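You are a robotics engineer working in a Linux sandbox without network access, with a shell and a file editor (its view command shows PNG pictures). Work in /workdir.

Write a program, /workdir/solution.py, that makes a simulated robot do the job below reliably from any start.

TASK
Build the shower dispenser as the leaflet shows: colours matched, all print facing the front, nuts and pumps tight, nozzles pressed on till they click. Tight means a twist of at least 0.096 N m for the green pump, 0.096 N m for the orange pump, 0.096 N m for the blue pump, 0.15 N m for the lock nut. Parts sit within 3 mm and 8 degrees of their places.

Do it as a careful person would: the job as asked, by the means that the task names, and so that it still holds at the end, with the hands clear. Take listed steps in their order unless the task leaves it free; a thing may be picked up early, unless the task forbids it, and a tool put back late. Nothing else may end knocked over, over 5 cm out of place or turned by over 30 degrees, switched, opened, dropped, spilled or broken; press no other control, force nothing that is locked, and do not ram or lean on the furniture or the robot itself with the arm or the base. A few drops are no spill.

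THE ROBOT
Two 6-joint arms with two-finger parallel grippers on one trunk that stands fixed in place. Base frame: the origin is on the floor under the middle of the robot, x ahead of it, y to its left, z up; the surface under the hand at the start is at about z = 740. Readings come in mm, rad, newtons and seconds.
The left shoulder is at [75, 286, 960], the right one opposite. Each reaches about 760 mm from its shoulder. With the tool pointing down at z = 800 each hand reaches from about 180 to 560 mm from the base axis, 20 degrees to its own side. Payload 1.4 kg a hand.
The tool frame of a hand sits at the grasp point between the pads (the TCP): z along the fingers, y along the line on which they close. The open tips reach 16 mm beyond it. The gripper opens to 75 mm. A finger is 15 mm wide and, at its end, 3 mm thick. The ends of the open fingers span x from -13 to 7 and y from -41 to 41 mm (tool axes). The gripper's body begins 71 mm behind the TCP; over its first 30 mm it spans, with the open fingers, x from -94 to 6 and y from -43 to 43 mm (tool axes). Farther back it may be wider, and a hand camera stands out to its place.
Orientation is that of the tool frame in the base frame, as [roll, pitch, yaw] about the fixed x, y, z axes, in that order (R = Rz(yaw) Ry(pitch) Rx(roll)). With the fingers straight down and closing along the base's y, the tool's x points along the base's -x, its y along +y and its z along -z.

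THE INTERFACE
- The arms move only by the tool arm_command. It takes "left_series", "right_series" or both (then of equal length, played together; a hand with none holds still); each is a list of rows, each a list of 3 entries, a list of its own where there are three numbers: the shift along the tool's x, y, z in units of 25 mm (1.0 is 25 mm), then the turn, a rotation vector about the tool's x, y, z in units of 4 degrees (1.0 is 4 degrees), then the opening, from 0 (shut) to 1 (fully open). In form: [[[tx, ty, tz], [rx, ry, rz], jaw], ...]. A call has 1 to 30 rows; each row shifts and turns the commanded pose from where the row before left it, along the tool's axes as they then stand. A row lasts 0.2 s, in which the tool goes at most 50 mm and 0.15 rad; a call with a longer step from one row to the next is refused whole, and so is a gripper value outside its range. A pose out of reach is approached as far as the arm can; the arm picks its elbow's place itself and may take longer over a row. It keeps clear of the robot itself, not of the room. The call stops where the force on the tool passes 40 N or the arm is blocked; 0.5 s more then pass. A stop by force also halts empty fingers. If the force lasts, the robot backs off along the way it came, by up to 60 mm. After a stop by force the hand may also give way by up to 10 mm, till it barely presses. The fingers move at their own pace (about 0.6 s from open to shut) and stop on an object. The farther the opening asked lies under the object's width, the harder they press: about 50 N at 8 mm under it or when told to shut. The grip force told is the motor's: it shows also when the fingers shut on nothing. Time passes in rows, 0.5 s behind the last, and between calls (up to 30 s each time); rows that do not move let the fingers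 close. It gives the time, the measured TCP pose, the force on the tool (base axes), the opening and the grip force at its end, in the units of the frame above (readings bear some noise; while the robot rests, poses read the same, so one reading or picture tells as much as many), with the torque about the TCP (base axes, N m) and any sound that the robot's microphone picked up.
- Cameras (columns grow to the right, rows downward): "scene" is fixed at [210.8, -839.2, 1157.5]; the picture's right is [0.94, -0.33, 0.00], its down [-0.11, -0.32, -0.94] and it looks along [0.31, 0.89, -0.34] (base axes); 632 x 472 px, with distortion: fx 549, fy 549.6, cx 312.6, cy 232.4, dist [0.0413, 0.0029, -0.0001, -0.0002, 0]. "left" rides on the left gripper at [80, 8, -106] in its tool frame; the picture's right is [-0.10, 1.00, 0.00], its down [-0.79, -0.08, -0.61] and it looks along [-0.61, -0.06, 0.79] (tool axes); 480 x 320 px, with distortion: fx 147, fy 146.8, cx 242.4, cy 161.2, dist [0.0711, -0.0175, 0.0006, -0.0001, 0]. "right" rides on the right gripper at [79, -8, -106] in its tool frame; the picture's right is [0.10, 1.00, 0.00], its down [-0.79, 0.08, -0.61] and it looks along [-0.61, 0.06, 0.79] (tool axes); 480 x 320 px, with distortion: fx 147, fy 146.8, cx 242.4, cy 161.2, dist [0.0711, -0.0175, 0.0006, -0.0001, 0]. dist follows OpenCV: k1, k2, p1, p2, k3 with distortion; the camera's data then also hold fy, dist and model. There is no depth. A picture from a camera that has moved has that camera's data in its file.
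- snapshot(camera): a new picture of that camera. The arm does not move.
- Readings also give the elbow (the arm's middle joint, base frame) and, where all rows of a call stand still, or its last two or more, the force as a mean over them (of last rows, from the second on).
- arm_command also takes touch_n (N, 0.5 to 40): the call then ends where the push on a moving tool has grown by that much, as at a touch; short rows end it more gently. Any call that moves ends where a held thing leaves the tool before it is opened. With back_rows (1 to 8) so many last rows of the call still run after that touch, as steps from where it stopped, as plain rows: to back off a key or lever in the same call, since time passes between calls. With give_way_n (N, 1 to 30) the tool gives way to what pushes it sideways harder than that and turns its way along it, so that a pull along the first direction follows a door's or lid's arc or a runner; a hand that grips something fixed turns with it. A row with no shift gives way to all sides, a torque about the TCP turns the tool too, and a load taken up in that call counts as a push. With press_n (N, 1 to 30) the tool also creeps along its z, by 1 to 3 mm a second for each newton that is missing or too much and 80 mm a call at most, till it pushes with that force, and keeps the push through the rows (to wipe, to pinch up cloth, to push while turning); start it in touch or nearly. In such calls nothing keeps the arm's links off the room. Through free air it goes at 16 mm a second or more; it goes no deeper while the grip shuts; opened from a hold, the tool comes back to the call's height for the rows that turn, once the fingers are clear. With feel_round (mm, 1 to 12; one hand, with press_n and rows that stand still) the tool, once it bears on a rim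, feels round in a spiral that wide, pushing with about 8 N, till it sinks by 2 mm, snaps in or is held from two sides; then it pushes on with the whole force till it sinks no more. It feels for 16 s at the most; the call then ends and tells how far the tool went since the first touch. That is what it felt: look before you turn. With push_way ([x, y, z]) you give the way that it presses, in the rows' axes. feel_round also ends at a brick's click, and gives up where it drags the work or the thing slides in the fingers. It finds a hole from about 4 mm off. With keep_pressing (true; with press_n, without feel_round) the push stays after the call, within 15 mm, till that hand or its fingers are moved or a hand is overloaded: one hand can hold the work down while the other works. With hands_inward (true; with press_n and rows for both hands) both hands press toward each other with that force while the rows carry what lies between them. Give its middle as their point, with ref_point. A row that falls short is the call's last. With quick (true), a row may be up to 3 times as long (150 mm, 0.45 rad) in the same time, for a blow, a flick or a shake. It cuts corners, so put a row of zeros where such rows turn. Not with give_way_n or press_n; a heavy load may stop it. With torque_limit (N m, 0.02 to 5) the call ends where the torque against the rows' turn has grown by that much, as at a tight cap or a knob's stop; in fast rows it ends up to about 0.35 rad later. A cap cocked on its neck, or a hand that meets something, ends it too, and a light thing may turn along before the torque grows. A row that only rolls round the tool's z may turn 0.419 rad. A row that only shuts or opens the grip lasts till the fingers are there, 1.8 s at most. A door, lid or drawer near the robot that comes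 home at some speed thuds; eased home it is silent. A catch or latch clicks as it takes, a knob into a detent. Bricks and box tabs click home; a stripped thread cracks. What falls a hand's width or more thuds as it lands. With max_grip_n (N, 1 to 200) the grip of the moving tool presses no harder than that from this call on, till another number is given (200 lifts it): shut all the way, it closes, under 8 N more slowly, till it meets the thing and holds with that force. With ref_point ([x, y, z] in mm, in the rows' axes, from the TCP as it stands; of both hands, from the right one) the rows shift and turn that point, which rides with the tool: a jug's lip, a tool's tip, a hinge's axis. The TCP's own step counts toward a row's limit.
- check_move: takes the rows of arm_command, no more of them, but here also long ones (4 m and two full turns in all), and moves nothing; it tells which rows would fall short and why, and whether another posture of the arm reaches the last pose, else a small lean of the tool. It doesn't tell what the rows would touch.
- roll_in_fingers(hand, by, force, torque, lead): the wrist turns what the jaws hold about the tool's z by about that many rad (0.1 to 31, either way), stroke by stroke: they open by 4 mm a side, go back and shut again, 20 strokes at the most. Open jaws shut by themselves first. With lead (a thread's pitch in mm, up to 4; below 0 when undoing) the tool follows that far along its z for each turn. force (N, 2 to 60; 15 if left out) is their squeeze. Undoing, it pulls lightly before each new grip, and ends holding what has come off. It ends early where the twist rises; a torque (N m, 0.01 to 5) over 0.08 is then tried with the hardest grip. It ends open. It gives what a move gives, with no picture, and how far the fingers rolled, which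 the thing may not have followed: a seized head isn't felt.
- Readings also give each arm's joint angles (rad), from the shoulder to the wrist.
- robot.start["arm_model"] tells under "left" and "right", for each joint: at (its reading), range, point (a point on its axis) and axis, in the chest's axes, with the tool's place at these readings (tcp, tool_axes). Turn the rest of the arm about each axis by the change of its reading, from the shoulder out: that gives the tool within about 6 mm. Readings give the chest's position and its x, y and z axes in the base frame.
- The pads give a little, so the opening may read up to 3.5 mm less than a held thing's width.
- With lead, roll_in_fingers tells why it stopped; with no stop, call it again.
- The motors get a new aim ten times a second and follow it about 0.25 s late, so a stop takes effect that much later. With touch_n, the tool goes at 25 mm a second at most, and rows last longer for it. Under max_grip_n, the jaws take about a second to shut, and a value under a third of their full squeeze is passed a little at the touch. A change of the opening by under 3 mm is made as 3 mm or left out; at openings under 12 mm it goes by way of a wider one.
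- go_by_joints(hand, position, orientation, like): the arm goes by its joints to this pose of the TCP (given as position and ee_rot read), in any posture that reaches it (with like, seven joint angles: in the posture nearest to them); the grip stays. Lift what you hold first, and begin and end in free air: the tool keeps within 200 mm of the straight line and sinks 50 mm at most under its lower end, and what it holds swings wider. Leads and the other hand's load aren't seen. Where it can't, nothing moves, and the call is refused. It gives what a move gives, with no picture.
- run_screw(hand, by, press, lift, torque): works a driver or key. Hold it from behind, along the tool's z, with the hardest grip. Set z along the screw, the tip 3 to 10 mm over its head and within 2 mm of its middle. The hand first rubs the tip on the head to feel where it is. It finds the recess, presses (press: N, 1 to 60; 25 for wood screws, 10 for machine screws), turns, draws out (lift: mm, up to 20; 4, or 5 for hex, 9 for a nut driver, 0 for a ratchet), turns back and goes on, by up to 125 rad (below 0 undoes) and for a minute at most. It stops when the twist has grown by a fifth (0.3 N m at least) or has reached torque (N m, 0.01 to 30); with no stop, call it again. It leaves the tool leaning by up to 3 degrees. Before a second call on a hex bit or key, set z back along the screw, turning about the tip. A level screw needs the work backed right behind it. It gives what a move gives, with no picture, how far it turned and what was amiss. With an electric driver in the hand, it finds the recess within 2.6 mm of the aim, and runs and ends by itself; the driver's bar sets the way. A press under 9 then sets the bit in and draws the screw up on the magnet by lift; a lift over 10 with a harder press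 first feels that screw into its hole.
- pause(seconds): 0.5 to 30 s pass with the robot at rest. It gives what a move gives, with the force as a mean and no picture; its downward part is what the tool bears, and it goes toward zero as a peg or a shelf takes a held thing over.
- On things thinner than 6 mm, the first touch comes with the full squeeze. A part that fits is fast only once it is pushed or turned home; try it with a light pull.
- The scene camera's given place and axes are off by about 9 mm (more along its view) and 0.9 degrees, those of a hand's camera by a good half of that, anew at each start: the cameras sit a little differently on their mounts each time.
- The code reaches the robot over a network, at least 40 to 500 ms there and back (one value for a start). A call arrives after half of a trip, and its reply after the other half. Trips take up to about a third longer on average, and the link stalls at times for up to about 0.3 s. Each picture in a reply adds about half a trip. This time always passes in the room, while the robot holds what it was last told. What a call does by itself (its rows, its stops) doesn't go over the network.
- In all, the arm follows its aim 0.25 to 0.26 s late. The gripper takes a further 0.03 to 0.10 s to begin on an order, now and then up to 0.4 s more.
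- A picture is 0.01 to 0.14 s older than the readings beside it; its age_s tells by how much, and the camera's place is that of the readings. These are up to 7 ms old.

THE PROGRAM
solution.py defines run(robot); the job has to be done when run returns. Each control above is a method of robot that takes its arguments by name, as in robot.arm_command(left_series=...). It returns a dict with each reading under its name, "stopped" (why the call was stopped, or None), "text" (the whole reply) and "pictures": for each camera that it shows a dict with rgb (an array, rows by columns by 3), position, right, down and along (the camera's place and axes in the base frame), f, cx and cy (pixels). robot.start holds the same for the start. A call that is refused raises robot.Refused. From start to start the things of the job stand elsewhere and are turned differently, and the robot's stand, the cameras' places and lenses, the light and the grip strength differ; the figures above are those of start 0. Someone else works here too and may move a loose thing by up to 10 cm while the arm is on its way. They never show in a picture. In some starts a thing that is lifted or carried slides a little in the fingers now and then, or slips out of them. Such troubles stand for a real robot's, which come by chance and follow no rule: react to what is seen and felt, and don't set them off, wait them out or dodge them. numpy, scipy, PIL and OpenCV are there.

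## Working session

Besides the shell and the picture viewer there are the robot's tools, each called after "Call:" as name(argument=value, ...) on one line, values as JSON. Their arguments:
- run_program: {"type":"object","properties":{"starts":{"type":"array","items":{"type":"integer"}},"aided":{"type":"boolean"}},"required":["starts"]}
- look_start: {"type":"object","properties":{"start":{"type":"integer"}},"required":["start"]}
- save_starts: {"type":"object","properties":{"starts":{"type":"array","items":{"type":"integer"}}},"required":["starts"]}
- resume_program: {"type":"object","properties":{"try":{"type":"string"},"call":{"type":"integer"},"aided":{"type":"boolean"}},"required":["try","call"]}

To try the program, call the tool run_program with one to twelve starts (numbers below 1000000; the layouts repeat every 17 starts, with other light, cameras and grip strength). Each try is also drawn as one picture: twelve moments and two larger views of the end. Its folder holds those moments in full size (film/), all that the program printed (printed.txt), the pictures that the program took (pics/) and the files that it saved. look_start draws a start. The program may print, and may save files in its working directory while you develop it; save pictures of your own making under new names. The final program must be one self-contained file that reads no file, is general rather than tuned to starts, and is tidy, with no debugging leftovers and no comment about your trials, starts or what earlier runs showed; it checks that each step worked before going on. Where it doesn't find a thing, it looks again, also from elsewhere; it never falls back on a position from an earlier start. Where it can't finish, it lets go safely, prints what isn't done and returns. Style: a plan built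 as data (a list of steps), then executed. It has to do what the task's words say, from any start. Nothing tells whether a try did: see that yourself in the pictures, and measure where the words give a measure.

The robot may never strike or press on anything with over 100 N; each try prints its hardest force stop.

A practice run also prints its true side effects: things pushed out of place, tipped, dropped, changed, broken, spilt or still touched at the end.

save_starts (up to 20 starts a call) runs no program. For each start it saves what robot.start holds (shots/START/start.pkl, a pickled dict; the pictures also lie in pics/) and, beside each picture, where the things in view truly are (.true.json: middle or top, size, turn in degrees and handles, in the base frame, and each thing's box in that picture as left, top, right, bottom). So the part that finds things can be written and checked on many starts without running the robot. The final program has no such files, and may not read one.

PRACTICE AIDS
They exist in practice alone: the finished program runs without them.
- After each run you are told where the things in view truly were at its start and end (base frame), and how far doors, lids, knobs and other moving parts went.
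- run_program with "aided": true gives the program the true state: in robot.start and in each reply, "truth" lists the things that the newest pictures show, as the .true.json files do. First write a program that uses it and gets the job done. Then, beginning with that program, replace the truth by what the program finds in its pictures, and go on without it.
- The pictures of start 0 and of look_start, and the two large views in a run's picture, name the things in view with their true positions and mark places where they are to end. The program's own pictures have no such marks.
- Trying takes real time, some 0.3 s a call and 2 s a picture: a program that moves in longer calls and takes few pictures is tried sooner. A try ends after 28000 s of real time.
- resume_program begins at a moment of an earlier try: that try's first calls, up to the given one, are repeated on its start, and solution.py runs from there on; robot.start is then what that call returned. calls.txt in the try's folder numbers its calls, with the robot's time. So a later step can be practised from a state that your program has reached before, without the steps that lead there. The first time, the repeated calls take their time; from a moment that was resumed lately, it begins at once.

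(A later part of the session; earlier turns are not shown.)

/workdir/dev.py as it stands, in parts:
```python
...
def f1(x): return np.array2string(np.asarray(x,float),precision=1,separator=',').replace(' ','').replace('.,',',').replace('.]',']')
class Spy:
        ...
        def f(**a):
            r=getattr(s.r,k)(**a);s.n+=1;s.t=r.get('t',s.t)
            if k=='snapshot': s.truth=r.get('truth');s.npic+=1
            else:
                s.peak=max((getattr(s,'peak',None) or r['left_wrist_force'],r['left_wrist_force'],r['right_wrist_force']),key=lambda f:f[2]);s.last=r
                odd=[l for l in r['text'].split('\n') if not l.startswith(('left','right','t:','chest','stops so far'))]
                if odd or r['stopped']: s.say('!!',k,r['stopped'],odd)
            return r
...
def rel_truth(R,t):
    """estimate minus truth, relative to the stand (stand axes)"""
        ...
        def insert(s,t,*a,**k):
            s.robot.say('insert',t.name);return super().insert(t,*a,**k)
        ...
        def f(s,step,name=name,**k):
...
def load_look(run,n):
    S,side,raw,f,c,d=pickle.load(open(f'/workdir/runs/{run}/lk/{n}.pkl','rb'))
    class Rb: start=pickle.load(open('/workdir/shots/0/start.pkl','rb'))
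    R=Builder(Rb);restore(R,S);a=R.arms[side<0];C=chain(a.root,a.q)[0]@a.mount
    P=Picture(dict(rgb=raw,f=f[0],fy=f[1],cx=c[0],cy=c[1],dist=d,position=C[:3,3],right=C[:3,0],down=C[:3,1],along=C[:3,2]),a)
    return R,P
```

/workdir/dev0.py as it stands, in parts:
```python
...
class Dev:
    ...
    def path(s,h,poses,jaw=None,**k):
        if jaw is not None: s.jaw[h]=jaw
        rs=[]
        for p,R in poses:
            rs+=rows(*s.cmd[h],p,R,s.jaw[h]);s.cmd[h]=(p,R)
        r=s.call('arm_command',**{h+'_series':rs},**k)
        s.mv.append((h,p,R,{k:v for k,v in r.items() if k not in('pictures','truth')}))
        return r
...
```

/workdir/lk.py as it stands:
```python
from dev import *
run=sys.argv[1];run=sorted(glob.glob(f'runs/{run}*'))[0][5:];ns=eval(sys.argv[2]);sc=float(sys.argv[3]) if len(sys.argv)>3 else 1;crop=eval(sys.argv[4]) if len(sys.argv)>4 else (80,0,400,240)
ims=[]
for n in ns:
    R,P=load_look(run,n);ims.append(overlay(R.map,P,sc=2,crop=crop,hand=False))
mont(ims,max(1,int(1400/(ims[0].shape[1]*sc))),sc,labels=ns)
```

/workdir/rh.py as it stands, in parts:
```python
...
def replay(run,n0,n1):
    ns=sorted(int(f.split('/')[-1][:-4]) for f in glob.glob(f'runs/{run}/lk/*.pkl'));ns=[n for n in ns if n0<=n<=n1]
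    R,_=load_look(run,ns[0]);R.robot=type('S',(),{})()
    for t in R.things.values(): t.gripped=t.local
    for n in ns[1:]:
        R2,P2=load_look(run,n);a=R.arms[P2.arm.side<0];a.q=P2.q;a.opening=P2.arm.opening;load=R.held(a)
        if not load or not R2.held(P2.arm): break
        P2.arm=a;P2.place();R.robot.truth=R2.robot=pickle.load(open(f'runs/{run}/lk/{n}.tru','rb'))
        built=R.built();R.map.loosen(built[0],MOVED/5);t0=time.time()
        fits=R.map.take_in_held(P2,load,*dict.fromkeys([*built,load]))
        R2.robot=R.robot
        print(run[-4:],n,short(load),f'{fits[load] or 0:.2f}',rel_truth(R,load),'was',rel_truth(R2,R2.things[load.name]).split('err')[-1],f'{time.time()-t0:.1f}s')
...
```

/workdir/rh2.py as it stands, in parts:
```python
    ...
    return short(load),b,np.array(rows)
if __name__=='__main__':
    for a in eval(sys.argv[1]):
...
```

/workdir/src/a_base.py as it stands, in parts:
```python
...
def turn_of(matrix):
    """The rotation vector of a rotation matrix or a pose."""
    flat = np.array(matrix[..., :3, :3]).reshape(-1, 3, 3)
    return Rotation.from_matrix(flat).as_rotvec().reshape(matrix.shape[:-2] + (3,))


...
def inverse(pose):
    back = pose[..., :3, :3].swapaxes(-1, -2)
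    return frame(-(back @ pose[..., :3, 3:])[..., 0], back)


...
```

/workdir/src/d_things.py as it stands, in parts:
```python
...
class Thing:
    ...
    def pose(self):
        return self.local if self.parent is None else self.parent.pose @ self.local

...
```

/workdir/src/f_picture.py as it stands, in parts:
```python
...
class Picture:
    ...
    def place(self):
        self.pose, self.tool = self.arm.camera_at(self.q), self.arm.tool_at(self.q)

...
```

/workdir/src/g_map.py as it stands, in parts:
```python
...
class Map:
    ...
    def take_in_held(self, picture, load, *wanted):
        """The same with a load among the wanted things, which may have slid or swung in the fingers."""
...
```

Call:
run_program(starts=[1054,1055,1057,1059,1060,1061,1062,1066,1067,1068,1069,1070], aided=true)

```text
start 1054: the program ran to its end; ended at 1250 s after 568 calls; force stops 0; side effects: none; picture: runs/031_start1054/film.png
truly, at the start (base frame, mm): dispenser stand middle [494.0, -27.0, 806.0], turned 118.0 degrees; green flask middle [272.0, 368.0, 805.0], turned -168.0 degrees; green nameplate middle [400.0, 155.0, 758.0], turned -90.0 degrees; orange flask middle [558.0, 228.0, 805.0], turned 85.0 degrees; orange nameplate middle [400.0, 305.0, 758.0], turned -90.0 degrees; blue flask middle [300.0, 276.0, 805.0], turned 62.0 degrees; blue nameplate middle [400.0, 230.0, 758.0], turned -90.0 degrees; lock bar middle [325.0, -50.0, 753.0], turned -90.0 degrees; green pump middle [555.0, -375.0, 817.0], turned -90.0 degrees; green nozzle middle [463.0, -318.0, 749.0], turned -90.0 degrees; orange pump middle [555.0, -265.0, 817.0], turned -90.0 degrees; orange nozzle middle [473.0, -382.0, 749.0], turned -128.0 degrees; blue pump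 middle [555.0, -320.0, 817.0], turned -90.0 degrees; blue nozzle middle [485.0, -191.0, 749.0], turned 54.0 degrees; lock nut middle [354.0, -227.0, 748.0], turned -84.0 degrees; lock nut middle [405.0, -246.0, 748.0], turned -120.0 degrees
truly, at the end (base frame, mm): dispenser stand middle [463.0, -55.0, 806.0], turned -91.0 degrees; green flask middle [472.0, 6.0, 811.0], turned -92.0 degrees; green nameplate middle [432.0, 7.0, 760.0], turned -91.0 degrees; orange flask middle [471.0, -56.0, 811.0], turned -91.0 degrees; orange nameplate middle [430.0, -55.0, 760.0], turned -91.0 degrees; blue flask middle [470.0, -118.0, 811.0], turned -91.0 degrees; blue nameplate middle [428.0, -116.0, 760.0], turned -91.0 degrees; lock bar middle [471.0, -56.0, 856.0], turned -92.0 degrees; green pump middle [472.0, 6.0, 831.0], turned -38.0 degrees; green nozzle middle [461.0, 7.0, 898.0], turned -93.0 degrees; orange pump middle [471.0, -56.0, 831.0], turned -68.0 degrees; orange nozzle middle [459.0, -55.0, 897.0], turned -94.0 degrees; blue pump middle [470.0, -118.0, 831.0], turned -36.0 degrees; blue nozzle middle [458.0, -118.0, 897.0], turned -93.0 degrees; lock nut middle [468.0, -162.0, 867.0], turned -100.0 degrees; lock nut middle [474.0, 50.0, 867.0], turned -112.0 degrees
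left 0

start 1055: the program ran to its end; ended at 1297 s after 559 calls; force stops 0; side effects: none; picture: runs/031_start1055/film.png
truly, at the start (base frame, mm): dispenser stand middle [417.0, -165.0, 806.0], turned -76.0 degrees; green flask middle [554.0, -209.0, 805.0], turned 7.0 degrees; green nameplate middle [350.0, 55.0, 758.0], turned -90.0 degrees; orange flask middle [240.0, 94.0, 805.0], turned 19.0 degrees; orange nameplate middle [350.0, 205.0, 758.0], turned -90.0 degrees; blue flask middle [527.0, 4.0, 805.0], turned -170.0 degrees; blue nameplate middle [350.0, 130.0, 758.0], turned -90.0 degrees; lock bar middle [275.0, -150.0, 753.0], turned -90.0 degrees; green pump middle [505.0, -475.0, 817.0], turned -90.0 degrees; green nozzle middle [304.0, -366.0, 749.0], turned -94.0 degrees; orange pump middle [505.0, -365.0, 817.0], turned -90.0 degrees; orange nozzle middle [387.0, -435.0, 749.0], turned -98.0 degrees; blue pump middle [505.0, -420.0, 817.0], turned -90.0 degrees; blue nozzle middle [384.0, -343.0, 749.0], turned -86.0 degrees; lock nut middle [283.0, -305.0, 748.0], turned -117.0 degrees; lock nut middle [230.0, -377.0, 748.0], turned -113.0 degrees
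truly, at the end (base frame, mm): dispenser stand middle [416.0, -165.0, 806.0], turned -75.0 degrees; green flask middle [407.0, -103.0, 811.0], turned -75.0 degrees; green nameplate middle [368.0, -114.0, 760.0], turned -76.0 degrees; orange flask middle [424.0, -163.0, 811.0], turned -76.0 degrees; orange nameplate middle [384.0, -174.0, 760.0], turned -74.0 degrees; blue flask middle [440.0, -223.0, 811.0], turned -75.0 degrees; blue nameplate middle [401.0, -234.0, 760.0], turned -75.0 degrees; lock bar middle [423.0, -163.0, 856.0], turned -75.0 degrees; green pump middle [407.0, -103.0, 831.0], turned -37.0 degrees; green nozzle middle [395.0, -106.0, 897.0], turned -76.0 degrees; orange pump middle [424.0, -163.0, 831.0], turned -49.0 degrees; orange nozzle middle [412.0, -166.0, 897.0], turned -76.0 degrees; blue pump middle [440.0, -223.0, 831.0], turned -79.0 degrees; blue nozzle middle [429.0, -226.0, 897.0], turned -74.0 degrees; lock nut middle [451.0, -265.0, 867.0], turned -175.0 degrees; lock nut middle [396.0, -60.0, 867.0], turned -46.0 degrees
green pump, attempt 1: the arm was stopped: stopped in row 21 (right hand): the held thing left the tool; the commanded pose is now the measured one
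left 0

start 1057: the program ran to its end; ended at 1416 s after 640 calls; force stops 0; side effects: none; picture: runs/031_start1057/film.png
truly, at the start (base frame, mm): dispenser stand middle [512.0, -106.0, 806.0], turned 97.0 degrees; green flask middle [528.0, 136.0, 805.0], turned 19.0 degrees; green nameplate middle [400.0, 105.0, 758.0], turned -90.0 degrees; orange flask middle [331.0, 280.0, 805.0], turned 97.0 degrees; orange nameplate middle [400.0, 255.0, 758.0], turned -90.0 degrees; blue flask middle [291.0, 171.0, 805.0], turned -113.0 degrees; blue nameplate middle [400.0, 180.0, 758.0], turned -90.0 degrees; lock bar middle [325.0, -100.0, 753.0], turned -90.0 degrees; green pump middle [555.0, -425.0, 817.0], turned -90.0 degrees; green nozzle middle [347.0, -353.0, 749.0], turned -112.0 degrees; orange pump middle [555.0, -315.0, 817.0], turned -90.0 degrees; orange nozzle middle [350.0, -452.0, 749.0], turned 31.0 degrees; blue pump middle [555.0, -370.0, 817.0], turned -90.0 degrees; blue nozzle middle [483.0, -331.0, 749.0], turned -85.0 degrees; lock nut middle [413.0, -217.0, 748.0], turned 179.0 degrees; lock nut middle [275.0, -351.0, 748.0], turned -118.0 degrees
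truly, at the end (base frame, mm): dispenser stand middle [463.0, -112.0, 806.0], turned -93.0 degrees; green flask middle [474.0, -50.0, 811.0], turned -94.0 degrees; green nameplate middle [433.0, -48.0, 760.0], turned -93.0 degrees; orange flask middle [471.0, -113.0, 811.0], turned -93.0 degrees; orange nameplate middle [429.0, -111.0, 760.0], turned -93.0 degrees; blue flask middle [468.0, -174.0, 811.0], turned -93.0 degrees; blue nameplate middle [426.0, -172.0, 760.0], turned -92.0 degrees; lock bar middle [471.0, -113.0, 856.0], turned -93.0 degrees; green pump middle [474.0, -50.0, 831.0], turned -43.0 degrees; green nozzle middle [463.0, -50.0, 898.0], turned -93.0 degrees; orange pump middle [471.0, -113.0, 831.0], turned -56.0 degrees; blue pump middle [468.0, -174.0, 831.0], turned -66.0 degrees; blue nozzle middle [456.0, -174.0, 897.0], turned -89.0 degrees; lock nut middle [465.0, -218.0, 867.0], turned 166.0 degrees
first nut, attempt 1: the arm was stopped: stopped in row 15 (right hand): the held thing left the tool; the commanded pose is now the measured one
blue nozzle, attempt 1: the blue nozzle did not click
left 0

start 1059: the program ran to its end; ended at 1766 s after 699 calls; force stops 0; side effects: hk nozzle blue on the floor; picture: runs/031_start1059/film.png
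truly, at the start (base frame, mm): dispenser stand middle [534.0, -89.0, 806.0], turned 177.0 degrees; green flask middle [270.0, 159.0, 805.0], turned -9.0 degrees; green nameplate middle [400.0, 155.0, 758.0], turned -90.0 degrees; orange flask middle [605.0, 214.0, 805.0], turned -17.0 degrees; orange nameplate middle [400.0, 305.0, 758.0], turned -90.0 degrees; blue flask middle [351.0, 400.0, 805.0], turned -31.0 degrees; blue nameplate middle [400.0, 230.0, 758.0], turned -90.0 degrees; lock bar middle [325.0, -50.0, 753.0], turned -90.0 degrees; green pump middle [555.0, -375.0, 817.0], turned -90.0 degrees; green nozzle middle [463.0, -325.0, 749.0], turned -109.0 degrees; orange pump middle [555.0, -265.0, 817.0], turned -90.0 degrees; orange nozzle middle [387.0, -380.0, 749.0], turned -105.0 degrees; blue pump middle [555.0, -320.0, 817.0], turned -90.0 degrees; blue nozzle middle [339.0, -210.0, 749.0], turned -105.0 degrees; lock nut middle [409.0, -227.0, 748.0], turned -84.0 degrees; lock nut middle [472.0, -215.0, 748.0], turned 133.0 degrees
truly, at the end (base frame, mm): dispenser stand middle [455.0, -35.0, 806.0], turned -90.0 degrees; green flask middle [463.0, 27.0, 811.0], turned -91.0 degrees; green nameplate middle [422.0, 27.0, 760.0], turned -89.0 degrees; orange flask middle [463.0, -35.0, 811.0], turned -90.0 degrees; orange nameplate middle [422.0, -36.0, 760.0], turned -89.0 degrees; blue flask middle [463.0, -97.0, 811.0], turned -90.0 degrees; blue nameplate middle [422.0, -97.0, 760.0], turned -90.0 degrees; lock bar middle [463.0, -36.0, 856.0], turned -90.0 degrees; green pump middle [463.0, 27.0, 831.0], turned -49.0 degrees; green nozzle middle [451.0, 27.0, 898.0], turned -89.0 degrees; orange pump middle [463.0, -35.0, 831.0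], turned -53.0 degrees; orange nozzle middle [452.0, -35.0, 898.0], turned -90.0 degrees; blue pump middle [463.0, -97.0, 831.0], turned -62.0 degrees; lock nut middle [463.0, -141.0, 867.0], turned 111.0 degrees; leaflet middle [789.0, -59.0, 873.0], turned -95.0 degrees
bar, attempt 1: the fingers did not close on the bar
second nut, attempt 1: the arm was stopped: stopped in row 19 (right hand): the held thing left the tool; the commanded pose is now the measured one
blue nozzle, attempt 1: the blue nozzle did not click
blue nozzle, attempt 2: no grasp takes the blue nozzle to its place
blue nozzle, attempt 3: no grasp takes the blue nozzle to its place
blue nozzle, attempt 4: the blue nozzle was not found
blue nozzle, attempt 5: no grasp takes the blue nozzle to its place
blue nozzle, attempt 6: no grasp takes the blue nozzle to its place
blue nozzle, attempt 7: no grasp takes the blue nozzle to its place
blue nozzle, attempt 8: no grasp takes the blue nozzle to its place
blue nozzle, attempt 9: no grasp takes the blue nozzle to its place
gave up

start 1060: the program ran to its end; ended at 1615 s after 636 calls; force stops 0; side effects: none; picture: runs/031_start1060/film.png
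truly, at the start (base frame, mm): dispenser stand middle [546.0, -35.0, 806.0], turned 114.0 degrees; green flask middle [659.0, 268.0, 805.0], turned 167.0 degrees; green nameplate middle [400.0, 155.0, 758.0], turned -90.0 degrees; orange flask middle [570.0, 260.0, 805.0], turned -120.0 degrees; orange nameplate middle [400.0, 305.0, 758.0], turned -90.0 degrees; blue flask middle [479.0, 219.0, 805.0], turned 95.0 degrees; blue nameplate middle [400.0, 230.0, 758.0], turned -90.0 degrees; lock bar middle [328.0, -49.0, 753.0], turned -89.0 degrees; green pump middle [555.0, -375.0, 817.0], turned -90.0 degrees; green nozzle middle [437.0, -213.0, 749.0], turned -80.0 degrees; orange pump middle [555.0, -265.0, 817.0], turned -90.0 degrees; orange nozzle middle [478.0, -304.0, 749.0], turned -75.0 degrees; blue pump middle [555.0, -320.0, 817.0], turned -90.0 degrees; blue nozzle middle [460.0, -260.0, 749.0], turned -90.0 degrees; lock nut middle [399.0, -167.0, 748.0], turned -10.0 degrees; lock nut middle [351.0, -251.0, 748.0], turned -78.0 degrees
truly, at the end (base frame, mm): dispenser stand middle [484.0, -16.0, 806.0], turned -89.0 degrees; green flask middle [491.0, 46.0, 811.0], turned -90.0 degrees; green nameplate middle [450.0, 45.0, 760.0], turned -89.0 degrees; orange flask middle [492.0, -16.0, 811.0], turned -90.0 degrees; orange nameplate middle [451.0, -16.0, 760.0], turned -89.0 degrees; blue flask middle [493.0, -78.0, 811.0], turned -90.0 degrees; blue nameplate middle [451.0, -78.0, 760.0], turned -89.0 degrees; lock bar middle [491.0, -15.0, 856.0], turned -89.0 degrees; green pump middle [491.0, 46.0, 831.0], turned -53.0 degrees; green nozzle middle [480.0, 46.0, 898.0], turned -91.0 degrees; orange pump middle [492.0, -16.0, 831.0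], turned -67.0 degrees; orange nozzle middle [480.0, -16.0, 898.0], turned -91.0 degrees; blue pump middle [493.0, -78.0, 831.0], turned -51.0 degrees; blue nozzle middle [481.0, -78.0, 898.0], turned -91.0 degrees; lock nut middle [493.0, -122.0, 867.0], turned -3.0 degrees; lock nut middle [491.0, 90.0, 867.0], turned -12.0 degrees
first nut, attempt 1: the arm was stopped: stopped in row 10 (left hand): the held thing left the tool; the commanded pose is now the measured one
left 0

start 1061: the program ran to its end; ended at 1445 s after 611 calls; force stops 0; side effects: none; picture: runs/031_start1061/film.png
truly, at the start (base frame, mm): dispenser stand middle [442.0, -193.0, 806.0], turned 160.0 degrees; green flask middle [413.0, -30.0, 805.0], turned 80.0 degrees; green nameplate middle [350.0, 55.0, 758.0], turned -90.0 degrees; orange flask middle [347.0, -24.0, 805.0], turned -88.0 degrees; orange nameplate middle [350.0, 205.0, 758.0], turned -90.0 degrees; blue flask middle [282.0, 288.0, 805.0], turned -174.0 degrees; blue nameplate middle [350.0, 130.0, 758.0], turned -90.0 degrees; lock bar middle [275.0, -150.0, 753.0], turned -90.0 degrees; green pump middle [505.0, -475.0, 817.0], turned -90.0 degrees; green nozzle middle [450.0, -310.0, 749.0], turned -70.0 degrees; orange pump middle [505.0, -365.0, 817.0], turned -90.0 degrees; orange nozzle middle [331.0, -504.0, 749.0], turned 42.0 degrees; blue pump middle [505.0, -420.0, 817.0], turned -90.0 degrees; blue nozzle middle [382.0, -335.0, 749.0], turned -62.0 degrees; lock nut middle [261.0, -327.0, 748.0], turned -75.0 degrees; lock nut middle [215.0, -363.0, 748.0], turned -71.0 degrees
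truly, at the end (base frame, mm): dispenser stand middle [467.0, -121.0, 806.0], turned -93.0 degrees; green flask middle [478.0, -59.0, 811.0], turned -93.0 degrees; green nameplate middle [437.0, -58.0, 760.0], turned -93.0 degrees; orange flask middle [474.0, -121.0, 811.0], turned -93.0 degrees; orange nameplate middle [435.0, -120.0, 760.0], turned -93.0 degrees; blue flask middle [472.0, -184.0, 811.0], turned -93.0 degrees; blue nameplate middle [431.0, -182.0, 760.0], turned -92.0 degrees; lock bar middle [475.0, -123.0, 856.0], turned -93.0 degrees; green pump middle [505.0, -475.0, 817.0], turned -90.0 degrees; green nozzle middle [450.0, -310.0, 749.0], turned -70.0 degrees; orange pump middle [505.0, -365.0, 817.0], turned -90.0 degrees; orange nozzle middle [331.0, -504.0, 749.0], turned 42.0 degrees; blue pump middle [505.0, -420.0, 817.0], turned -90.0 degrees; blue nozzle middle [382.0, -335.0, 749.0], turned -62.0 degrees; lock nut middle [457.0, -207.0, 867.0], turned 144.0 degrees
second nut, attempt 1: the second nut is not on its thread
second nut, attempt 2: no grasp takes the second nut to its place
second nut, attempt 3: no grasp takes the second nut to its place
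second nut, attempt 4: the fingers did not close on the second nut
second nut, attempt 5: the fingers did not close on the second nut
second nut, attempt 6: no grasp takes the second nut to its place
second nut, attempt 7: no grasp takes the second nut to its place
second nut, attempt 8: no grasp takes the second nut to its place
second nut, attempt 9: no grasp takes the second nut to its place
second nut, attempt 10: no grasp takes the second nut to its place
left 7

start 1062: the program ran to its end; ended at 599 s after 189 calls; force stops 0; side effects: none; picture: runs/031_start1062/film.png
truly, at the start (base frame, mm): dispenser stand middle [574.0, 77.0, 806.0], turned 62.0 degrees; green flask middle [750.0, 352.0, 805.0], turned 162.0 degrees; green nameplate middle [450.0, 255.0, 758.0], turned -90.0 degrees; orange flask middle [333.0, 388.0, 805.0], turned -90.0 degrees; orange nameplate middle [450.0, 405.0, 758.0], turned -90.0 degrees; blue flask middle [594.0, 324.0, 805.0], turned 173.0 degrees; blue nameplate middle [450.0, 330.0, 758.0], turned -90.0 degrees; lock bar middle [375.0, 50.0, 753.0], turned -90.0 degrees; green pump middle [605.0, -275.0, 817.0], turned -90.0 degrees; green nozzle middle [450.0, -206.0, 749.0], turned -20.0 degrees; orange pump middle [605.0, -165.0, 817.0], turned -90.0 degrees; orange nozzle middle [511.0, -282.0, 749.0], turned -94.0 degrees; blue pump middle [605.0, -220.0, 817.0], turned -90.0 degrees; blue nozzle middle [438.0, -102.0, 749.0], turned -86.0 degrees; lock nut middle [447.0, -42.0, 748.0], turned -59.0 degrees; lock nut middle [338.0, -185.0, 748.0], turned -2.0 degrees
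truly, at the end (base frame, mm): dispenser stand middle [574.0, 77.0, 806.0], turned 62.0 degrees; green flask middle [750.0, 352.0, 805.0], turned 162.0 degrees; green nameplate middle [450.0, 255.0, 758.0], turned -90.0 degrees; orange flask middle [333.0, 388.0, 805.0], turned -90.0 degrees; orange nameplate middle [450.0, 405.0, 758.0], turned -90.0 degrees; blue flask middle [594.0, 324.0, 805.0], turned 173.0 degrees; blue nameplate middle [450.0, 330.0, 758.0], turned -90.0 degrees; lock bar middle [375.0, 50.0, 753.0], turned -90.0 degrees; green pump middle [605.0, -275.0, 817.0], turned -90.0 degrees; green nozzle middle [450.0, -206.0, 749.0], turned -20.0 degrees; orange pump middle [605.0, -165.0, 817.0], turned -90.0 degrees; orange nozzle middle [511.0, -282.0, 749.0], turned -94.0 degrees; blue pump middle [605.0, -220.0, 817.0], turned -90.0 degrees; blue nozzle middle [438.0, -102.0, 749.0], turned -86.0 degrees; lock nut middle [447.0, -42.0, 748.0], turned -59.0 degrees; lock nut middle [338.0, -185.0, 748.0], turned -2.0 degrees
stand, attempt 1: no free way for the left arm
stand, attempt 2: no free way for the left arm
stand, attempt 3: no free way for the left arm
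stand, attempt 4: no free way for the left arm
stand, attempt 5: no free way for the left arm
stand, attempt 6: no free way for the left arm
stand, attempt 7: no free way for the left arm
stand, attempt 8: no free way for the left arm
stand, attempt 9: no free way for the left arm
stand, attempt 10: no free way for the left arm
left 16

start 1066: the program ran to its end; ended at 1582 s after 651 calls; force stops 0; side effects: none; picture: runs/031_start1066/film.png
truly, at the start (base frame, mm): dispenser stand middle [579.0, -64.0, 806.0], turned -162.0 degrees; green flask middle [591.0, 248.0, 805.0], turned -73.0 degrees; green nameplate middle [450.0, 155.0, 758.0], turned -90.0 degrees; orange flask middle [371.0, 211.0, 805.0], turned 8.0 degrees; orange nameplate middle [450.0, 305.0, 758.0], turned -90.0 degrees; blue flask middle [361.0, 119.0, 805.0], turned 134.0 degrees; blue nameplate middle [450.0, 230.0, 758.0], turned -90.0 degrees; lock bar middle [375.0, -50.0, 753.0], turned -90.0 degrees; green pump middle [605.0, -375.0, 817.0], turned -90.0 degrees; green nozzle middle [426.0, -310.0, 749.0], turned -114.0 degrees; orange pump middle [605.0, -265.0, 817.0], turned -90.0 degrees; orange nozzle middle [516.0, -341.0, 749.0], turned -117.0 degrees; blue pump middle [605.0, -320.0, 817.0], turned -90.0 degrees; blue nozzle middle [498.0, -280.0, 749.0], turned -107.0 degrees; lock nut middle [473.0, -215.0, 748.0], turned -160.0 degrees; lock nut middle [441.0, -373.0, 748.0], turned -103.0 degrees
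truly, at the end (base frame, mm): dispenser stand middle [485.0, -47.0, 806.0], turned -89.0 degrees; green flask middle [492.0, 15.0, 811.0], turned -89.0 degrees; green nameplate middle [451.0, 14.0, 760.0], turned -89.0 degrees; orange flask middle [493.0, -47.0, 811.0], turned -90.0 degrees; blue flask middle [494.0, -109.0, 811.0], turned -90.0 degrees; lock bar middle [492.0, -46.0, 856.0], turned -89.0 degrees; green pump middle [492.0, 15.0, 831.0], turned -31.0 degrees; green nozzle middle [480.0, 16.0, 898.0], turned -91.0 degrees; orange pump middle [493.0, -47.0, 831.0], turned -70.0 degrees; orange nozzle middle [481.0, -47.0, 898.0], turned -90.0 degrees; blue pump middle [494.0, -109.0, 831.0], turned -82.0 degrees; blue nozzle middle [482.0, -109.0, 897.0], turned -90.0 degrees; lock nut middle [491.0, 59.0, 867.0], turned -159.0 degrees; lock nut middle [494.0, -153.0, 867.0], turned -85.0 degrees
left 0

start 1067: the program ran to its end; ended at 2185 s after 762 calls; force stops 1, the hardest at 40 N; side effects: hk pump orange is still touched; picture: runs/031_start1067/film.png
truly, at the start (base frame, mm): dispenser stand middle [469.0, -44.0, 806.0], turned 90.0 degrees; green flask middle [404.0, 150.0, 805.0], turned -48.0 degrees; green nameplate middle [300.0, 105.0, 758.0], turned -90.0 degrees; orange flask middle [232.0, 195.0, 805.0], turned 136.0 degrees; orange nameplate middle [300.0, 255.0, 758.0], turned -90.0 degrees; blue flask middle [335.0, -192.0, 805.0], turned -111.0 degrees; blue nameplate middle [300.0, 180.0, 758.0], turned -90.0 degrees; lock bar middle [225.0, -100.0, 753.0], turned -90.0 degrees; green pump middle [455.0, -425.0, 817.0], turned -90.0 degrees; green nozzle middle [345.0, -365.0, 749.0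], turned -62.0 degrees; orange pump middle [455.0, -315.0, 817.0], turned -90.0 degrees; orange nozzle middle [256.0, -459.0, 749.0], turned -94.0 degrees; blue pump middle [455.0, -370.0, 817.0], turned -90.0 degrees; blue nozzle middle [394.0, -259.0, 749.0], turned -57.0 degrees; lock nut middle [292.0, -312.0, 748.0], turned 132.0 degrees; lock nut middle [229.0, -271.0, 748.0], turned -122.0 degrees
truly, at the end (base frame, mm): dispenser stand middle [479.0, -30.0, 809.0], turned -84.0 degrees; green flask middle [482.0, 32.0, 814.0], turned -84.0 degrees; green nameplate middle [437.0, 28.0, 766.0], turned -84.0 degrees; orange flask middle [488.0, -29.0, 814.0], turned -85.0 degrees; orange nameplate middle [443.0, -34.0, 766.0], turned -84.0 degrees; blue flask middle [494.0, -91.0, 814.0], turned -85.0 degrees; blue nameplate middle [448.0, -95.0, 766.0], turned -84.0 degrees; lock bar middle [490.0, -30.0, 859.0], turned -84.0 degrees; green pump middle [484.0, 33.0, 834.0], turned -37.0 degrees; green nozzle middle [345.0, -365.0, 749.0], turned -62.0 degrees; orange pump middle [490.0, -28.0, 840.0], turned -50.0 degrees; orange nozzle middle [256.0, -459.0, 749.0], turned -94.0 degrees; blue pump middle [496.0, -91.0, 834.0], turned -59.0 degrees; blue nozzle middle [394.0, -259.0, 749.0], turned -57.0 degrees; lock nut middle [502.0, -134.0, 870.0], turned 172.0 degrees; lock nut middle [482.0, 77.0, 870.0], turned -74.0 degrees
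stand, attempt 1: the stand slipped out of the fingers
stand, attempt 2: the stand slipped out of the fingers
orange flask, attempt 1: the fingers did not get round the orange flask
orange flask, attempt 2: the fingers did not get round the orange flask
first nut, attempt 1: the arm was stopped: stopped in row 20 (left hand): the held thing left the tool; the commanded pose is now the measured one
orange pump, attempt 1: the orange pump is not on its thread
orange pump, attempt 2: the orange pump is not on its thread
orange pump, attempt 3: the stand is not where it was
orange pump, attempt 4: the right arm cannot reach that far
orange pump, attempt 5: the orange pump is not on its thread
orange pump, attempt 6: the stand is not where it was
gave up

start 1068: the program ran to its end; ended at 1513 s after 666 calls; force stops 0; side effects: none; picture: runs/031_start1068/film.png
truly, at the start (base frame, mm): dispenser stand middle [489.0, 62.0, 806.0], turned 171.0 degrees; green flask middle [491.0, 192.0, 805.0], turned -152.0 degrees; green nameplate middle [350.0, 255.0, 758.0], turned -90.0 degrees; orange flask middle [519.0, 277.0, 805.0], turned 13.0 degrees; orange nameplate middle [350.0, 405.0, 758.0], turned -90.0 degrees; blue flask middle [235.0, 422.0, 805.0], turned 31.0 degrees; blue nameplate middle [350.0, 330.0, 758.0], turned -90.0 degrees; lock bar middle [275.0, 50.0, 753.0], turned -90.0 degrees; green pump middle [505.0, -275.0, 817.0], turned -90.0 degrees; green nozzle middle [334.0, -195.0, 749.0], turned -177.0 degrees; orange pump middle [505.0, -165.0, 817.0], turned -90.0 degrees; orange nozzle middle [383.0, -262.0, 749.0], turned -71.0 degrees; blue pump middle [505.0, -220.0, 817.0], turned -90.0 degrees; blue nozzle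 middle [350.0, -124.0, 749.0], turned -76.0 degrees; lock nut middle [445.0, -40.0, 748.0], turned -39.0 degrees; lock nut middle [246.0, -104.0, 748.0], turned -97.0 degrees
truly, at the end (base frame, mm): dispenser stand middle [450.0, 41.0, 806.0], turned -92.0 degrees; green flask middle [460.0, 103.0, 811.0], turned -93.0 degrees; green nameplate middle [419.0, 104.0, 760.0], turned -92.0 degrees; orange flask middle [458.0, 41.0, 811.0], turned -92.0 degrees; orange nameplate middle [417.0, 42.0, 760.0], turned -92.0 degrees; blue flask middle [456.0, -21.0, 811.0], turned -92.0 degrees; blue nameplate middle [415.0, -20.0, 760.0], turned -92.0 degrees; lock bar middle [457.0, 40.0, 856.0], turned -92.0 degrees; green pump middle [460.0, 103.0, 831.0], turned -56.0 degrees; green nozzle middle [449.0, 104.0, 898.0], turned -96.0 degrees; orange pump middle [458.0, 41.0, 831.0], turned -60.0 degrees; orange nozzle middle [446.0, 41.0, 898.0], turned -90.0 degrees; blue pump middle [456.0, -21.0, 831.0], turned -69.0 degrees; lock nut middle [454.0, -65.0, 867.0], turned -33.0 degrees; lock nut middle [462.0, 147.0, 867.0], turned -52.0 degrees
left 0

start 1069: the program ran to its end; ended at 1701 s after 801 calls; force stops 0; side effects: hk nozzle blue is still touched; picture: runs/031_start1069/film.png
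truly, at the start (base frame, mm): dispenser stand middle [503.0, -16.0, 806.0], turned -87.0 degrees; green flask middle [277.0, 215.0, 782.0], turned 146.0 degrees; green nameplate middle [300.0, 83.0, 758.0], turned -90.0 degrees; orange flask middle [373.0, 123.0, 805.0], turned 75.0 degrees; orange nameplate middle [302.0, 254.0, 758.0], turned -90.0 degrees; blue flask middle [354.0, -172.0, 805.0], turned 13.0 degrees; blue nameplate middle [302.0, 154.0, 758.0], turned -90.0 degrees; lock bar middle [225.0, -100.0, 753.0], turned -90.0 degrees; green pump middle [455.0, -425.0, 817.0], turned -90.0 degrees; green nozzle middle [346.0, -382.0, 749.0], turned -71.0 degrees; orange pump middle [455.0, -315.0, 817.0], turned -90.0 degrees; orange nozzle middle [280.0, -465.0, 749.0], turned -106.0 degrees; blue pump middle [455.0, -370.0, 817.0], turned -90.0 degrees; blue nozzle middle [319.0, -238.0, 749.0], turned -63.0 degrees; lock nut middle [283.0, -286.0, 748.0], turned -98.0 degrees; lock nut middle [244.0, -416.0, 748.0], turned 82.0 degrees
truly, at the end (base frame, mm): dispenser stand middle [470.0, -44.0, 806.0], turned -89.0 degrees; green flask middle [478.0, 18.0, 811.0], turned -89.0 degrees; green nameplate middle [437.0, 17.0, 760.0], turned -89.0 degrees; orange flask middle [479.0, -44.0, 811.0], turned -90.0 degrees; orange nameplate middle [437.0, -45.0, 760.0], turned -89.0 degrees; blue flask middle [479.0, -107.0, 811.0], turned -89.0 degrees; blue nameplate middle [439.0, -107.0, 760.0], turned -89.0 degrees; lock bar middle [478.0, -44.0, 856.0], turned -89.0 degrees; green pump middle [478.0, 18.0, 831.0], turned -36.0 degrees; green nozzle middle [466.0, 18.0, 898.0], turned -88.0 degrees; orange pump middle [479.0, -44.0, 831.0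], turned -53.0 degrees; orange nozzle middle [467.0, -44.0, 898.0], turned -92.0 degrees; blue pump middle [479.0, -107.0, 831.0], turned -57.0 degrees; blue nozzle middle [362.0, -454.0, 749.0], turned -14.0 degrees; lock nut middle [477.0, 62.0, 867.0], turned -147.0 degrees; lock nut middle [480.0, -150.0, 867.0], turned 157.0 degrees
orange flask, attempt 1: the orange flask did not go all the way down
first nut, attempt 1: the arm was stopped: stopped in row 16 (left hand): the held thing left the tool; the commanded pose is now the measured one
second nut, attempt 1: the arm was stopped: stopped in row 24 (right hand): the held thing left the tool; the commanded pose is now the measured one
orange pump, attempt 1: the orange pump did not come tight
orange pump, attempt 2: the orange pump did not come tight
orange pump, attempt 3: the arm was stopped: stopped in row 12 (right hand): the held thing left the tool; the commanded pose is now the measured one
blue pump, attempt 1: the arm was stopped: stopped (right hand): the held thing left the tool; the commanded pose is now the measured one
green nozzle, attempt 1: the green nozzle did not click
blue nozzle, attempt 1: the blue nozzle is not on its stem
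blue nozzle, attempt 2: the blue nozzle is not on its stem
blue nozzle, attempt 3: the blue nozzle has swung in the fingers
gave up

start 1070: the program ran to its end; ended at 1462 s after 607 calls; force stops 0; side effects: none; picture: runs/031_start1070/film.png
truly, at the start (base frame, mm): dispenser stand middle [371.0, -42.0, 806.0], turned -93.0 degrees; green flask middle [240.0, 227.0, 805.0], turned -165.0 degrees; green nameplate middle [350.0, 155.0, 758.0], turned -90.0 degrees; orange flask middle [549.0, 60.0, 805.0], turned 164.0 degrees; orange nameplate middle [350.0, 305.0, 758.0], turned -90.0 degrees; blue flask middle [452.0, 330.0, 805.0], turned -28.0 degrees; blue nameplate middle [350.0, 230.0, 758.0], turned -90.0 degrees; lock bar middle [275.0, -50.0, 753.0], turned -90.0 degrees; green pump middle [505.0, -375.0, 817.0], turned -90.0 degrees; green nozzle middle [438.0, -222.0, 749.0], turned -97.0 degrees; orange pump middle [505.0, -265.0, 817.0], turned -90.0 degrees; orange nozzle middle [314.0, -314.0, 749.0], turned -55.0 degrees; blue pump middle [505.0, -320.0, 817.0], turned -90.0 degrees; blue nozzle middle [522.0, -179.0, 749.0], turned 88.0 degrees; lock nut middle [236.0, -226.0, 748.0], turned -110.0 degrees; lock nut middle [319.0, -231.0, 748.0], turned -125.0 degrees
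truly, at the end (base frame, mm): dispenser stand middle [413.0, -55.0, 806.0], turned -89.0 degrees; green flask middle [421.0, 7.0, 811.0], turned -89.0 degrees; green nameplate middle [379.0, 6.0, 760.0], turned -89.0 degrees; orange flask middle [422.0, -55.0, 811.0], turned -89.0 degrees; orange nameplate middle [381.0, -56.0, 760.0], turned -89.0 degrees; blue flask middle [423.0, -117.0, 811.0], turned -89.0 degrees; blue nameplate middle [381.0, -118.0, 760.0], turned -88.0 degrees; lock bar middle [421.0, -56.0, 856.0], turned -89.0 degrees; green pump middle [421.0, 7.0, 831.0], turned -31.0 degrees; blue nozzle middle [411.0, -117.0, 897.0], turned -90.0 degrees; lock nut middle [419.0, 51.0, 867.0], turned -161.0 degrees
first nut, attempt 1: the arm was stopped: stopped in row 21 (left hand): the held thing left the tool; the commanded pose is now the measured one
left 0
```

```bash
cd /workdir; cat lg.py; echo; grep -h " press " runs/031*/log.txt | awk '{printf "%s %s %s %s %s | ", $3,$5,$7,$8,$10} NR%3==0{print ""}'; echo; n=$(grep -m1 "STEP blue nozzle" runs/031_start1059/log.txt | sed 's/^\[//; s/|.*//'); python3 lg.py 031_start1059 $n $((n+62)) | cut -c1-150
```

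```text
import sys,re,glob
run=sorted(glob.glob(f'/workdir/runs/{sys.argv[1]}*'))[0];lo=int(sys.argv[2]);hi=int(sys.argv[3]);drop=sys.argv[4] if len(sys.argv)>4 else 'ease miss|== state|^ ?grip'
for l in open(run+'/log.txt'):
    m=re.match(r'\[(\d+)\|(\d+)\] (.*)',l)
    if not m: print(l.rstrip()[:200]);continue
    if not lo<=int(m[1])<=hi or re.search(drop,m[3]): continue
    if re.match(r"!! \w+ None \['stops so far",m[3]): continue
    s=m[3].split(' bad')[0].replace('; the commanded pose is now the measured one','')
    if s.startswith(' look'):
        w=s.split();k=[i for i,x in enumerate(w) if x.startswith('true')]
        s=' '+w[1]+' '+' '.join(x for i,x in enumerate(w[2:],2) if x.startswith(('stand','true','err')) or i+1 in k or i==len(w)-1)
    if s.startswith('!!'): s=s.split(' [')[0] if 'None' not in s else s
    print(m[1],s[:170])

True 4.5 7 [2.4,1.2,-6.2] [-1.7,0.8,22] | True 3.6 7 [2,-0.1,-6.6] [-1.6,1.3,21.6] | True 3.4 7 [1.3,0.9,-6.5] [-2.1,0.4,21.9] | 
True 2.8 8 [0.9,1.7,-8] [0,-0.7,24.9] | True 2.8 7 [2.7,1.6,-6.5] [-0.2,-0.1,20.8] | True 2.9 8 [3.5,1.6,-8.2] [-2,-0.5,23.2] | 
True 3.6 7 [2,3.1,-7.4] [-1.7,-0.4,19.9] | True 3.9 7 [1.5,0.5,-9.2] [-0.9,1.8,21.1] | False 4.9 7 [1.1,-1.2,-3.5] [-1.7,-0.2,22.2] | 
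True 3.3 8 [1.3,1.4,-5.2] [-4.3,-0.8,25.9] | True 4.2 6 [1.7,1,-6.6] [-1.6,-0.7,16.7] | True 3.6 8 [4,1.6,-7.4] [-3.4,-2.6,26.2] | 
False 3.2 9 [0.7,0,-0.2] [-2.4,-1.9,29.2] | True 3.9 7 [1.6,-1.5,-6.3] [-4.2,1.3,21.7] | True 4.5 7 [1.1,-1,-7] [-3.4,1.5,22.2] | 
True 3.8 7 [1.5,-0.1,-7.5] [-3.1,1.5,22.3] | True 4.4 7 [4.5,0.3,-8.2] [-2.3,0.2,20.3] | True 4.7 7 [1.8,-1,-6.8] [-2.9,0.4,21] | 
True 3.6 7 [1.7,-1,-7.2] [-4.1,-0.6,21.8] | True 3.5 7 [1.3,0.7,-6.9] [-4.7,-0.3,22] | True 4.7 8 [0.3,0.2,-9.6] [-1.9,1.6,25] | 
True 3.7 8 [1.6,1.4,-7.7] [-3.7,-1.1,25.9] | False 4.6 8 [2.2,-0.8,-5.2] [-4.2,-1.8,26.7] | True 4.1 6 [1,-0.2,-1.7] [-0.5,-0.5,18.1] | 
True 3.7 6 [0.6,1.6,-6.4] [-2.1,-1.9,16.5] | False 3.4 8 [5,1.2,-3.3] [-2.5,-1.5,25.9] | False 3.4 8 [3.9,1.6,-4.5] [-3.9,-1.2,26.3] | 
True 3.7 8 [2.4,0.7,-7.3] [-0.9,-0.4,27.5] | True 3.2 8 [3.6,0.7,-6.3] [-3.7,-1.9,24.7] | True 2.9 8 [0.4,-0.2,-7.1] [0.1,-0.3,25.3] | 

542  r stand:.73 bpum:.89 true[62,8,91]y27t0 err[0.2,-0.4,1.8]
542 STEP blue nozzle
542 take blue nozzle right [348.6,-214.4,740.4] head 14 pitch 20 w 21.2
544  r bnoz:.70 true[175,-116,9]y-15t0 err[0.9,0.6,1]
548  r bnoz:.69 true[176,-116,53]y-15t0 err[-0,3.7,-2]
550  r stand:.73 bnoz:.75 true[65,-5,192]y0t2 err[-1.4,3.4,-2.1]
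550 insert blue nozzle
552  r stand:.72 bnoz:.76 true[65,-9,178]y0t3 err[-2,4.3,-2.7]
554  r stand:.69 bnoz:.81 true[64,-8,184]y0t3 err[-2,4.8,-3]
556  grope 1 at [2.5,2.7,130.6] miss [0,0.3,-1.9] [-0,-0.1,-0]
557  grope 25 at [1.1,-0.1,129.8] miss [1.1,-0.1,-2.7] [-0.1,-0.2,-0.2]
558  r stand:.70 bnoz:.78 true[66,-7,167]y0t1 err[-1.9,4.2,-2.3]
558  feel_in True [0,0,0] -4.0
565 !! arm_command stopped in row 1 (right hand): the arm was blocked
565  rebase 0 104
567  press False soft 3.2 calls 9 [0.7,0,-0.2] [0.2,-0.3,-0] [-2.4,-1.9,29.2]
568  r stand:.65 bnoz:.77 true[66,-6,167]y0t1 err[-1.8,4,-2.6]
570 !! arm_command None ['heard: thud']
571 !! arm_command None ['heard: thud']
572  r stand:.75 bnoz:.00 true[450,-68,-732]y75t88 err[-387.8,64.5,893.9]
572 TROUBLE blue nozzle the blue nozzle did not click ['attempt', 'click_on']
572 STEP blue nozzle
572 search blue nozzle [450.5,-99.3,901.3]
574  r 
576  r 
578  r 
580  r 
582  r 
582  found [458.9,15.3,858.5] tilt 123 yaw -85 [0] true[450,-68,-732]y75t88 err[-506.4,68.8,851.1]
582 TROUBLE blue nozzle no grasp takes the blue nozzle to its place ['attempt', 'click_on', 'bring', 'fetch', 'next_carry']
582 STEP blue nozzle
582 search blue nozzle [458.9,15.3,858.5]
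584  r 
586  r 
588  r 
590  r 
590  found [458.9,31.2,857.5] tilt 143 yaw 100 [0] true[450,-68,-732]y75t88 err[-515.2,74.1,850.2]
590 TROUBLE blue nozzle no grasp takes the blue nozzle to its place ['attempt', 'click_on', 'bring', 'fetch', 'next_carry']
590 STEP blue nozzle
590 search blue nozzle [458.9,31.2,857.5]
592  r 
594  r 
596  r 
598  r 
600  r 
602  r 
```

```bash
cd /workdir && python3 lk.py 031_start1059 "[544,548,550,554,558,568]" 1 "(170,70,330,210)"; python3 - <<'E'
import sys; sys.path.insert(0,'/workdir')
from dev import *
for n in (544,548,550,554,558):
    R,P=load_look('031_start1059',n);t=R.things['blue nozzle'];a=R.arms[1]
    print(n,f1(t.local[:3,3]),f1(turn_of(inverse(t.gripped)@t.local)/DEG),f1(t.gripped[:3,3]))
E
```

```text
544 [349.2,-214.7,740.4] [-0,-0,-106.1] [0,0,0]
548 [2.4,-0.2,26.1] [1.5,1.3,1] [5,0,22.1]
550 [2.5,-0.1,26.2] [1.5,1.6,1.2] [5,0,22.1]
554 [2.4,0.1,26.2] [1.5,2.1,1.5] [5,0,22.1]
558 [2.2,0.1,26.2] [2.2,2.6,1.5] [5,0,22.1]
```

View /workdir/v/m.png

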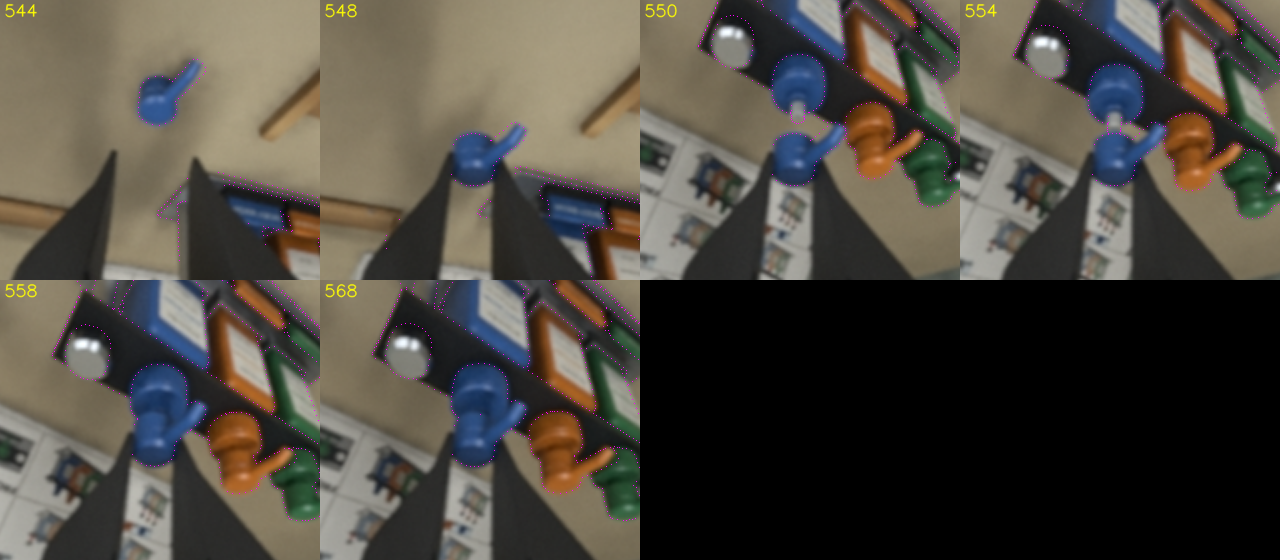

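```bash
cd /workdir && cat > rg.py <<'E'
# replay the first look after each grip: error of gripped pose, and of the pose after the look
from dev import *
import glob
def terr(R,t):
    s=rel_truth(R,t);return np.array(eval(s.split('err')[1])) if s else None
def firsts(run):
    ns=sorted(int(f.split('/')[-1][:-4]) for f in glob.glob(f'runs/{run}/lk/*.pkl'));prev=None
    for n in ns:
        S,side,*_=pickle.load(open(f'runs/{run}/lk/{n}.pkl','rb'));h=[k for k,v in S['things'].items() if v[1] in('left','right')]
        if h and prev and not prev[1] and h[0]!='stand': yield prev[0],n,h[0]
        prev=n,h
def replay(run,n0,n,name,verbose=False):
    R,_=load_look(run,n0);R2,P=load_look(run,n);a=R.arms[P.arm.side<0];a.q=P.q;a.opening=P.arm.opening;t=R.things[name];P.arm=a;P.place()
    g=R2.things[name].gripped;t.parent=a;t.votes=R2.things[name].votes;R.map.put(t,a.pose@g,IN_HAND,a);t.gripped=t.local
    R.robot=type('S',(),{})();R.robot.truth=pickle.load(open(f'runs/{run}/lk/{n}.tru','rb'));e0=terr(R,t);log=[]
    om=R.map.measure
    def m(p,th,least=.42):
        r=om(p,th,least)
        if th is t: log.append((r or 0,t.local[:3,3]-g[:3,3]))
        return r
    R.map.measure=m;R.map.take_in_held(P,t,t);del R.map.measure
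    if verbose: print(*[f'{r:.2f}{f1(d)}' for r,d in log])
    return e0,terr(R,t),log,t.local[:3,3]-g[:3,3]
if __name__=='__main__':
    print(replay('031_start1059',544,548,'blue nozzle',True)[:2])
E
python3 rg.py; grep -n "def edge_offsets" -A28 src/f_picture.py
```

```text
0.54[0.2,0.1,0.3] 0.54[0.3,0.1,0.3] 0.55[-0.9,0.1,1.1] 0.72[-2,-0.2,3.5] 0.14[2.5,0.5,6.6] 0.00[4.1,0,11.3] 0.00[5.5,0,15] 0.54[-0.2,-0,0.7] 0.52[1.1,-0.2,-1.6] 0.59[2.5,-0.1,-3.3] 0.59[1.7,0,-2.2] 0.24[-4.3,-0.5,-1.1] 0.51[-1.4,0.3,2.6] 0.71[-3.1,-0.1,5] 0.69[-2.6,-0.2,4]
(array([0. , 0.7, 1.2]), array([ 0. ,  3.7, -2. ]))
117:    def edge_offsets(self, pixels, normals, contrasts, ridges, reach):
118-        """Along each normal: where the picture has a line of the kind expected, and how clear it is."""
119-        steps = np.arange(-np.ceil(3 * reach) - 2.5, np.ceil(3 * reach) + 2.6, 0.5)
120-        line, along = pixels[:, None] + normals[:, None] * steps[:, None], normals[:, None, ::-1] * [1, -1]
121-        rgb = self.raw * self.gain
122-        profile = sum(sample(rgb, line + k * along, borderMode=cv2.BORDER_REPLICATE) for k in (-1, 0, 1)) / 3
123-        rise = profile[:, 5:-3] - profile[:, 3:-5]
124-        answer = np.where(contrasts.any(1)[:, None], (rise * contrasts[:, None]).sum(-1), 0.4 * norm(rise))
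125-        answer[ridges] = 0.5 * (profile[:, 4:-4] - (profile[:, 8:] + profile[:, :-8]) / 2)[ridges].mean(-1)
126-        before, here, after, steps = answer[:, :-2], answer[:, 1:-1], answer[:, 2:], steps[5:-5]
127-        merit = ((here >= before) & (here > after)) * np.maximum(here, 0) * np.exp(-(steps / reach) ** 2 / 2)
128-        best = np.arange(len(pixels)), merit.argmax(1)
129-        bend = np.minimum(before[best] - 2 * here[best] + after[best], -1e-6)
130-        offsets = steps[best[1]] + np.clip(0.25 * (before[best] - after[best]) / bend, -0.25, 0.25)
131-        return offsets, (merit[best] > 0) * here[best] ** 2 / (here[best] ** 2 + 12)
132-
133-
134-class Backdrop:
135-    """A picture together with what the hand and the known things hide or explain in it."""
136-
137-    def __init__(self, picture, things):
138-        self.picture = picture
139-        cells = grid(*[np.arange(COARSE // 2, size + COARSE, COARSE) for size in picture.size[::-1]])[:, ::-1]
140-        depth, paint, _ = picture.cast(cells.reshape(-1, len(np.unique(cells[:, 0])), 2), things)
141-        self.depth, self.paint = cv2.erode(depth.astype(np.float32), np.ones((3, 3))), paint
142-        self.maps = {}
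143-
144-    def enlarged(self, coarse):
145-        width, height = self.picture.size
```

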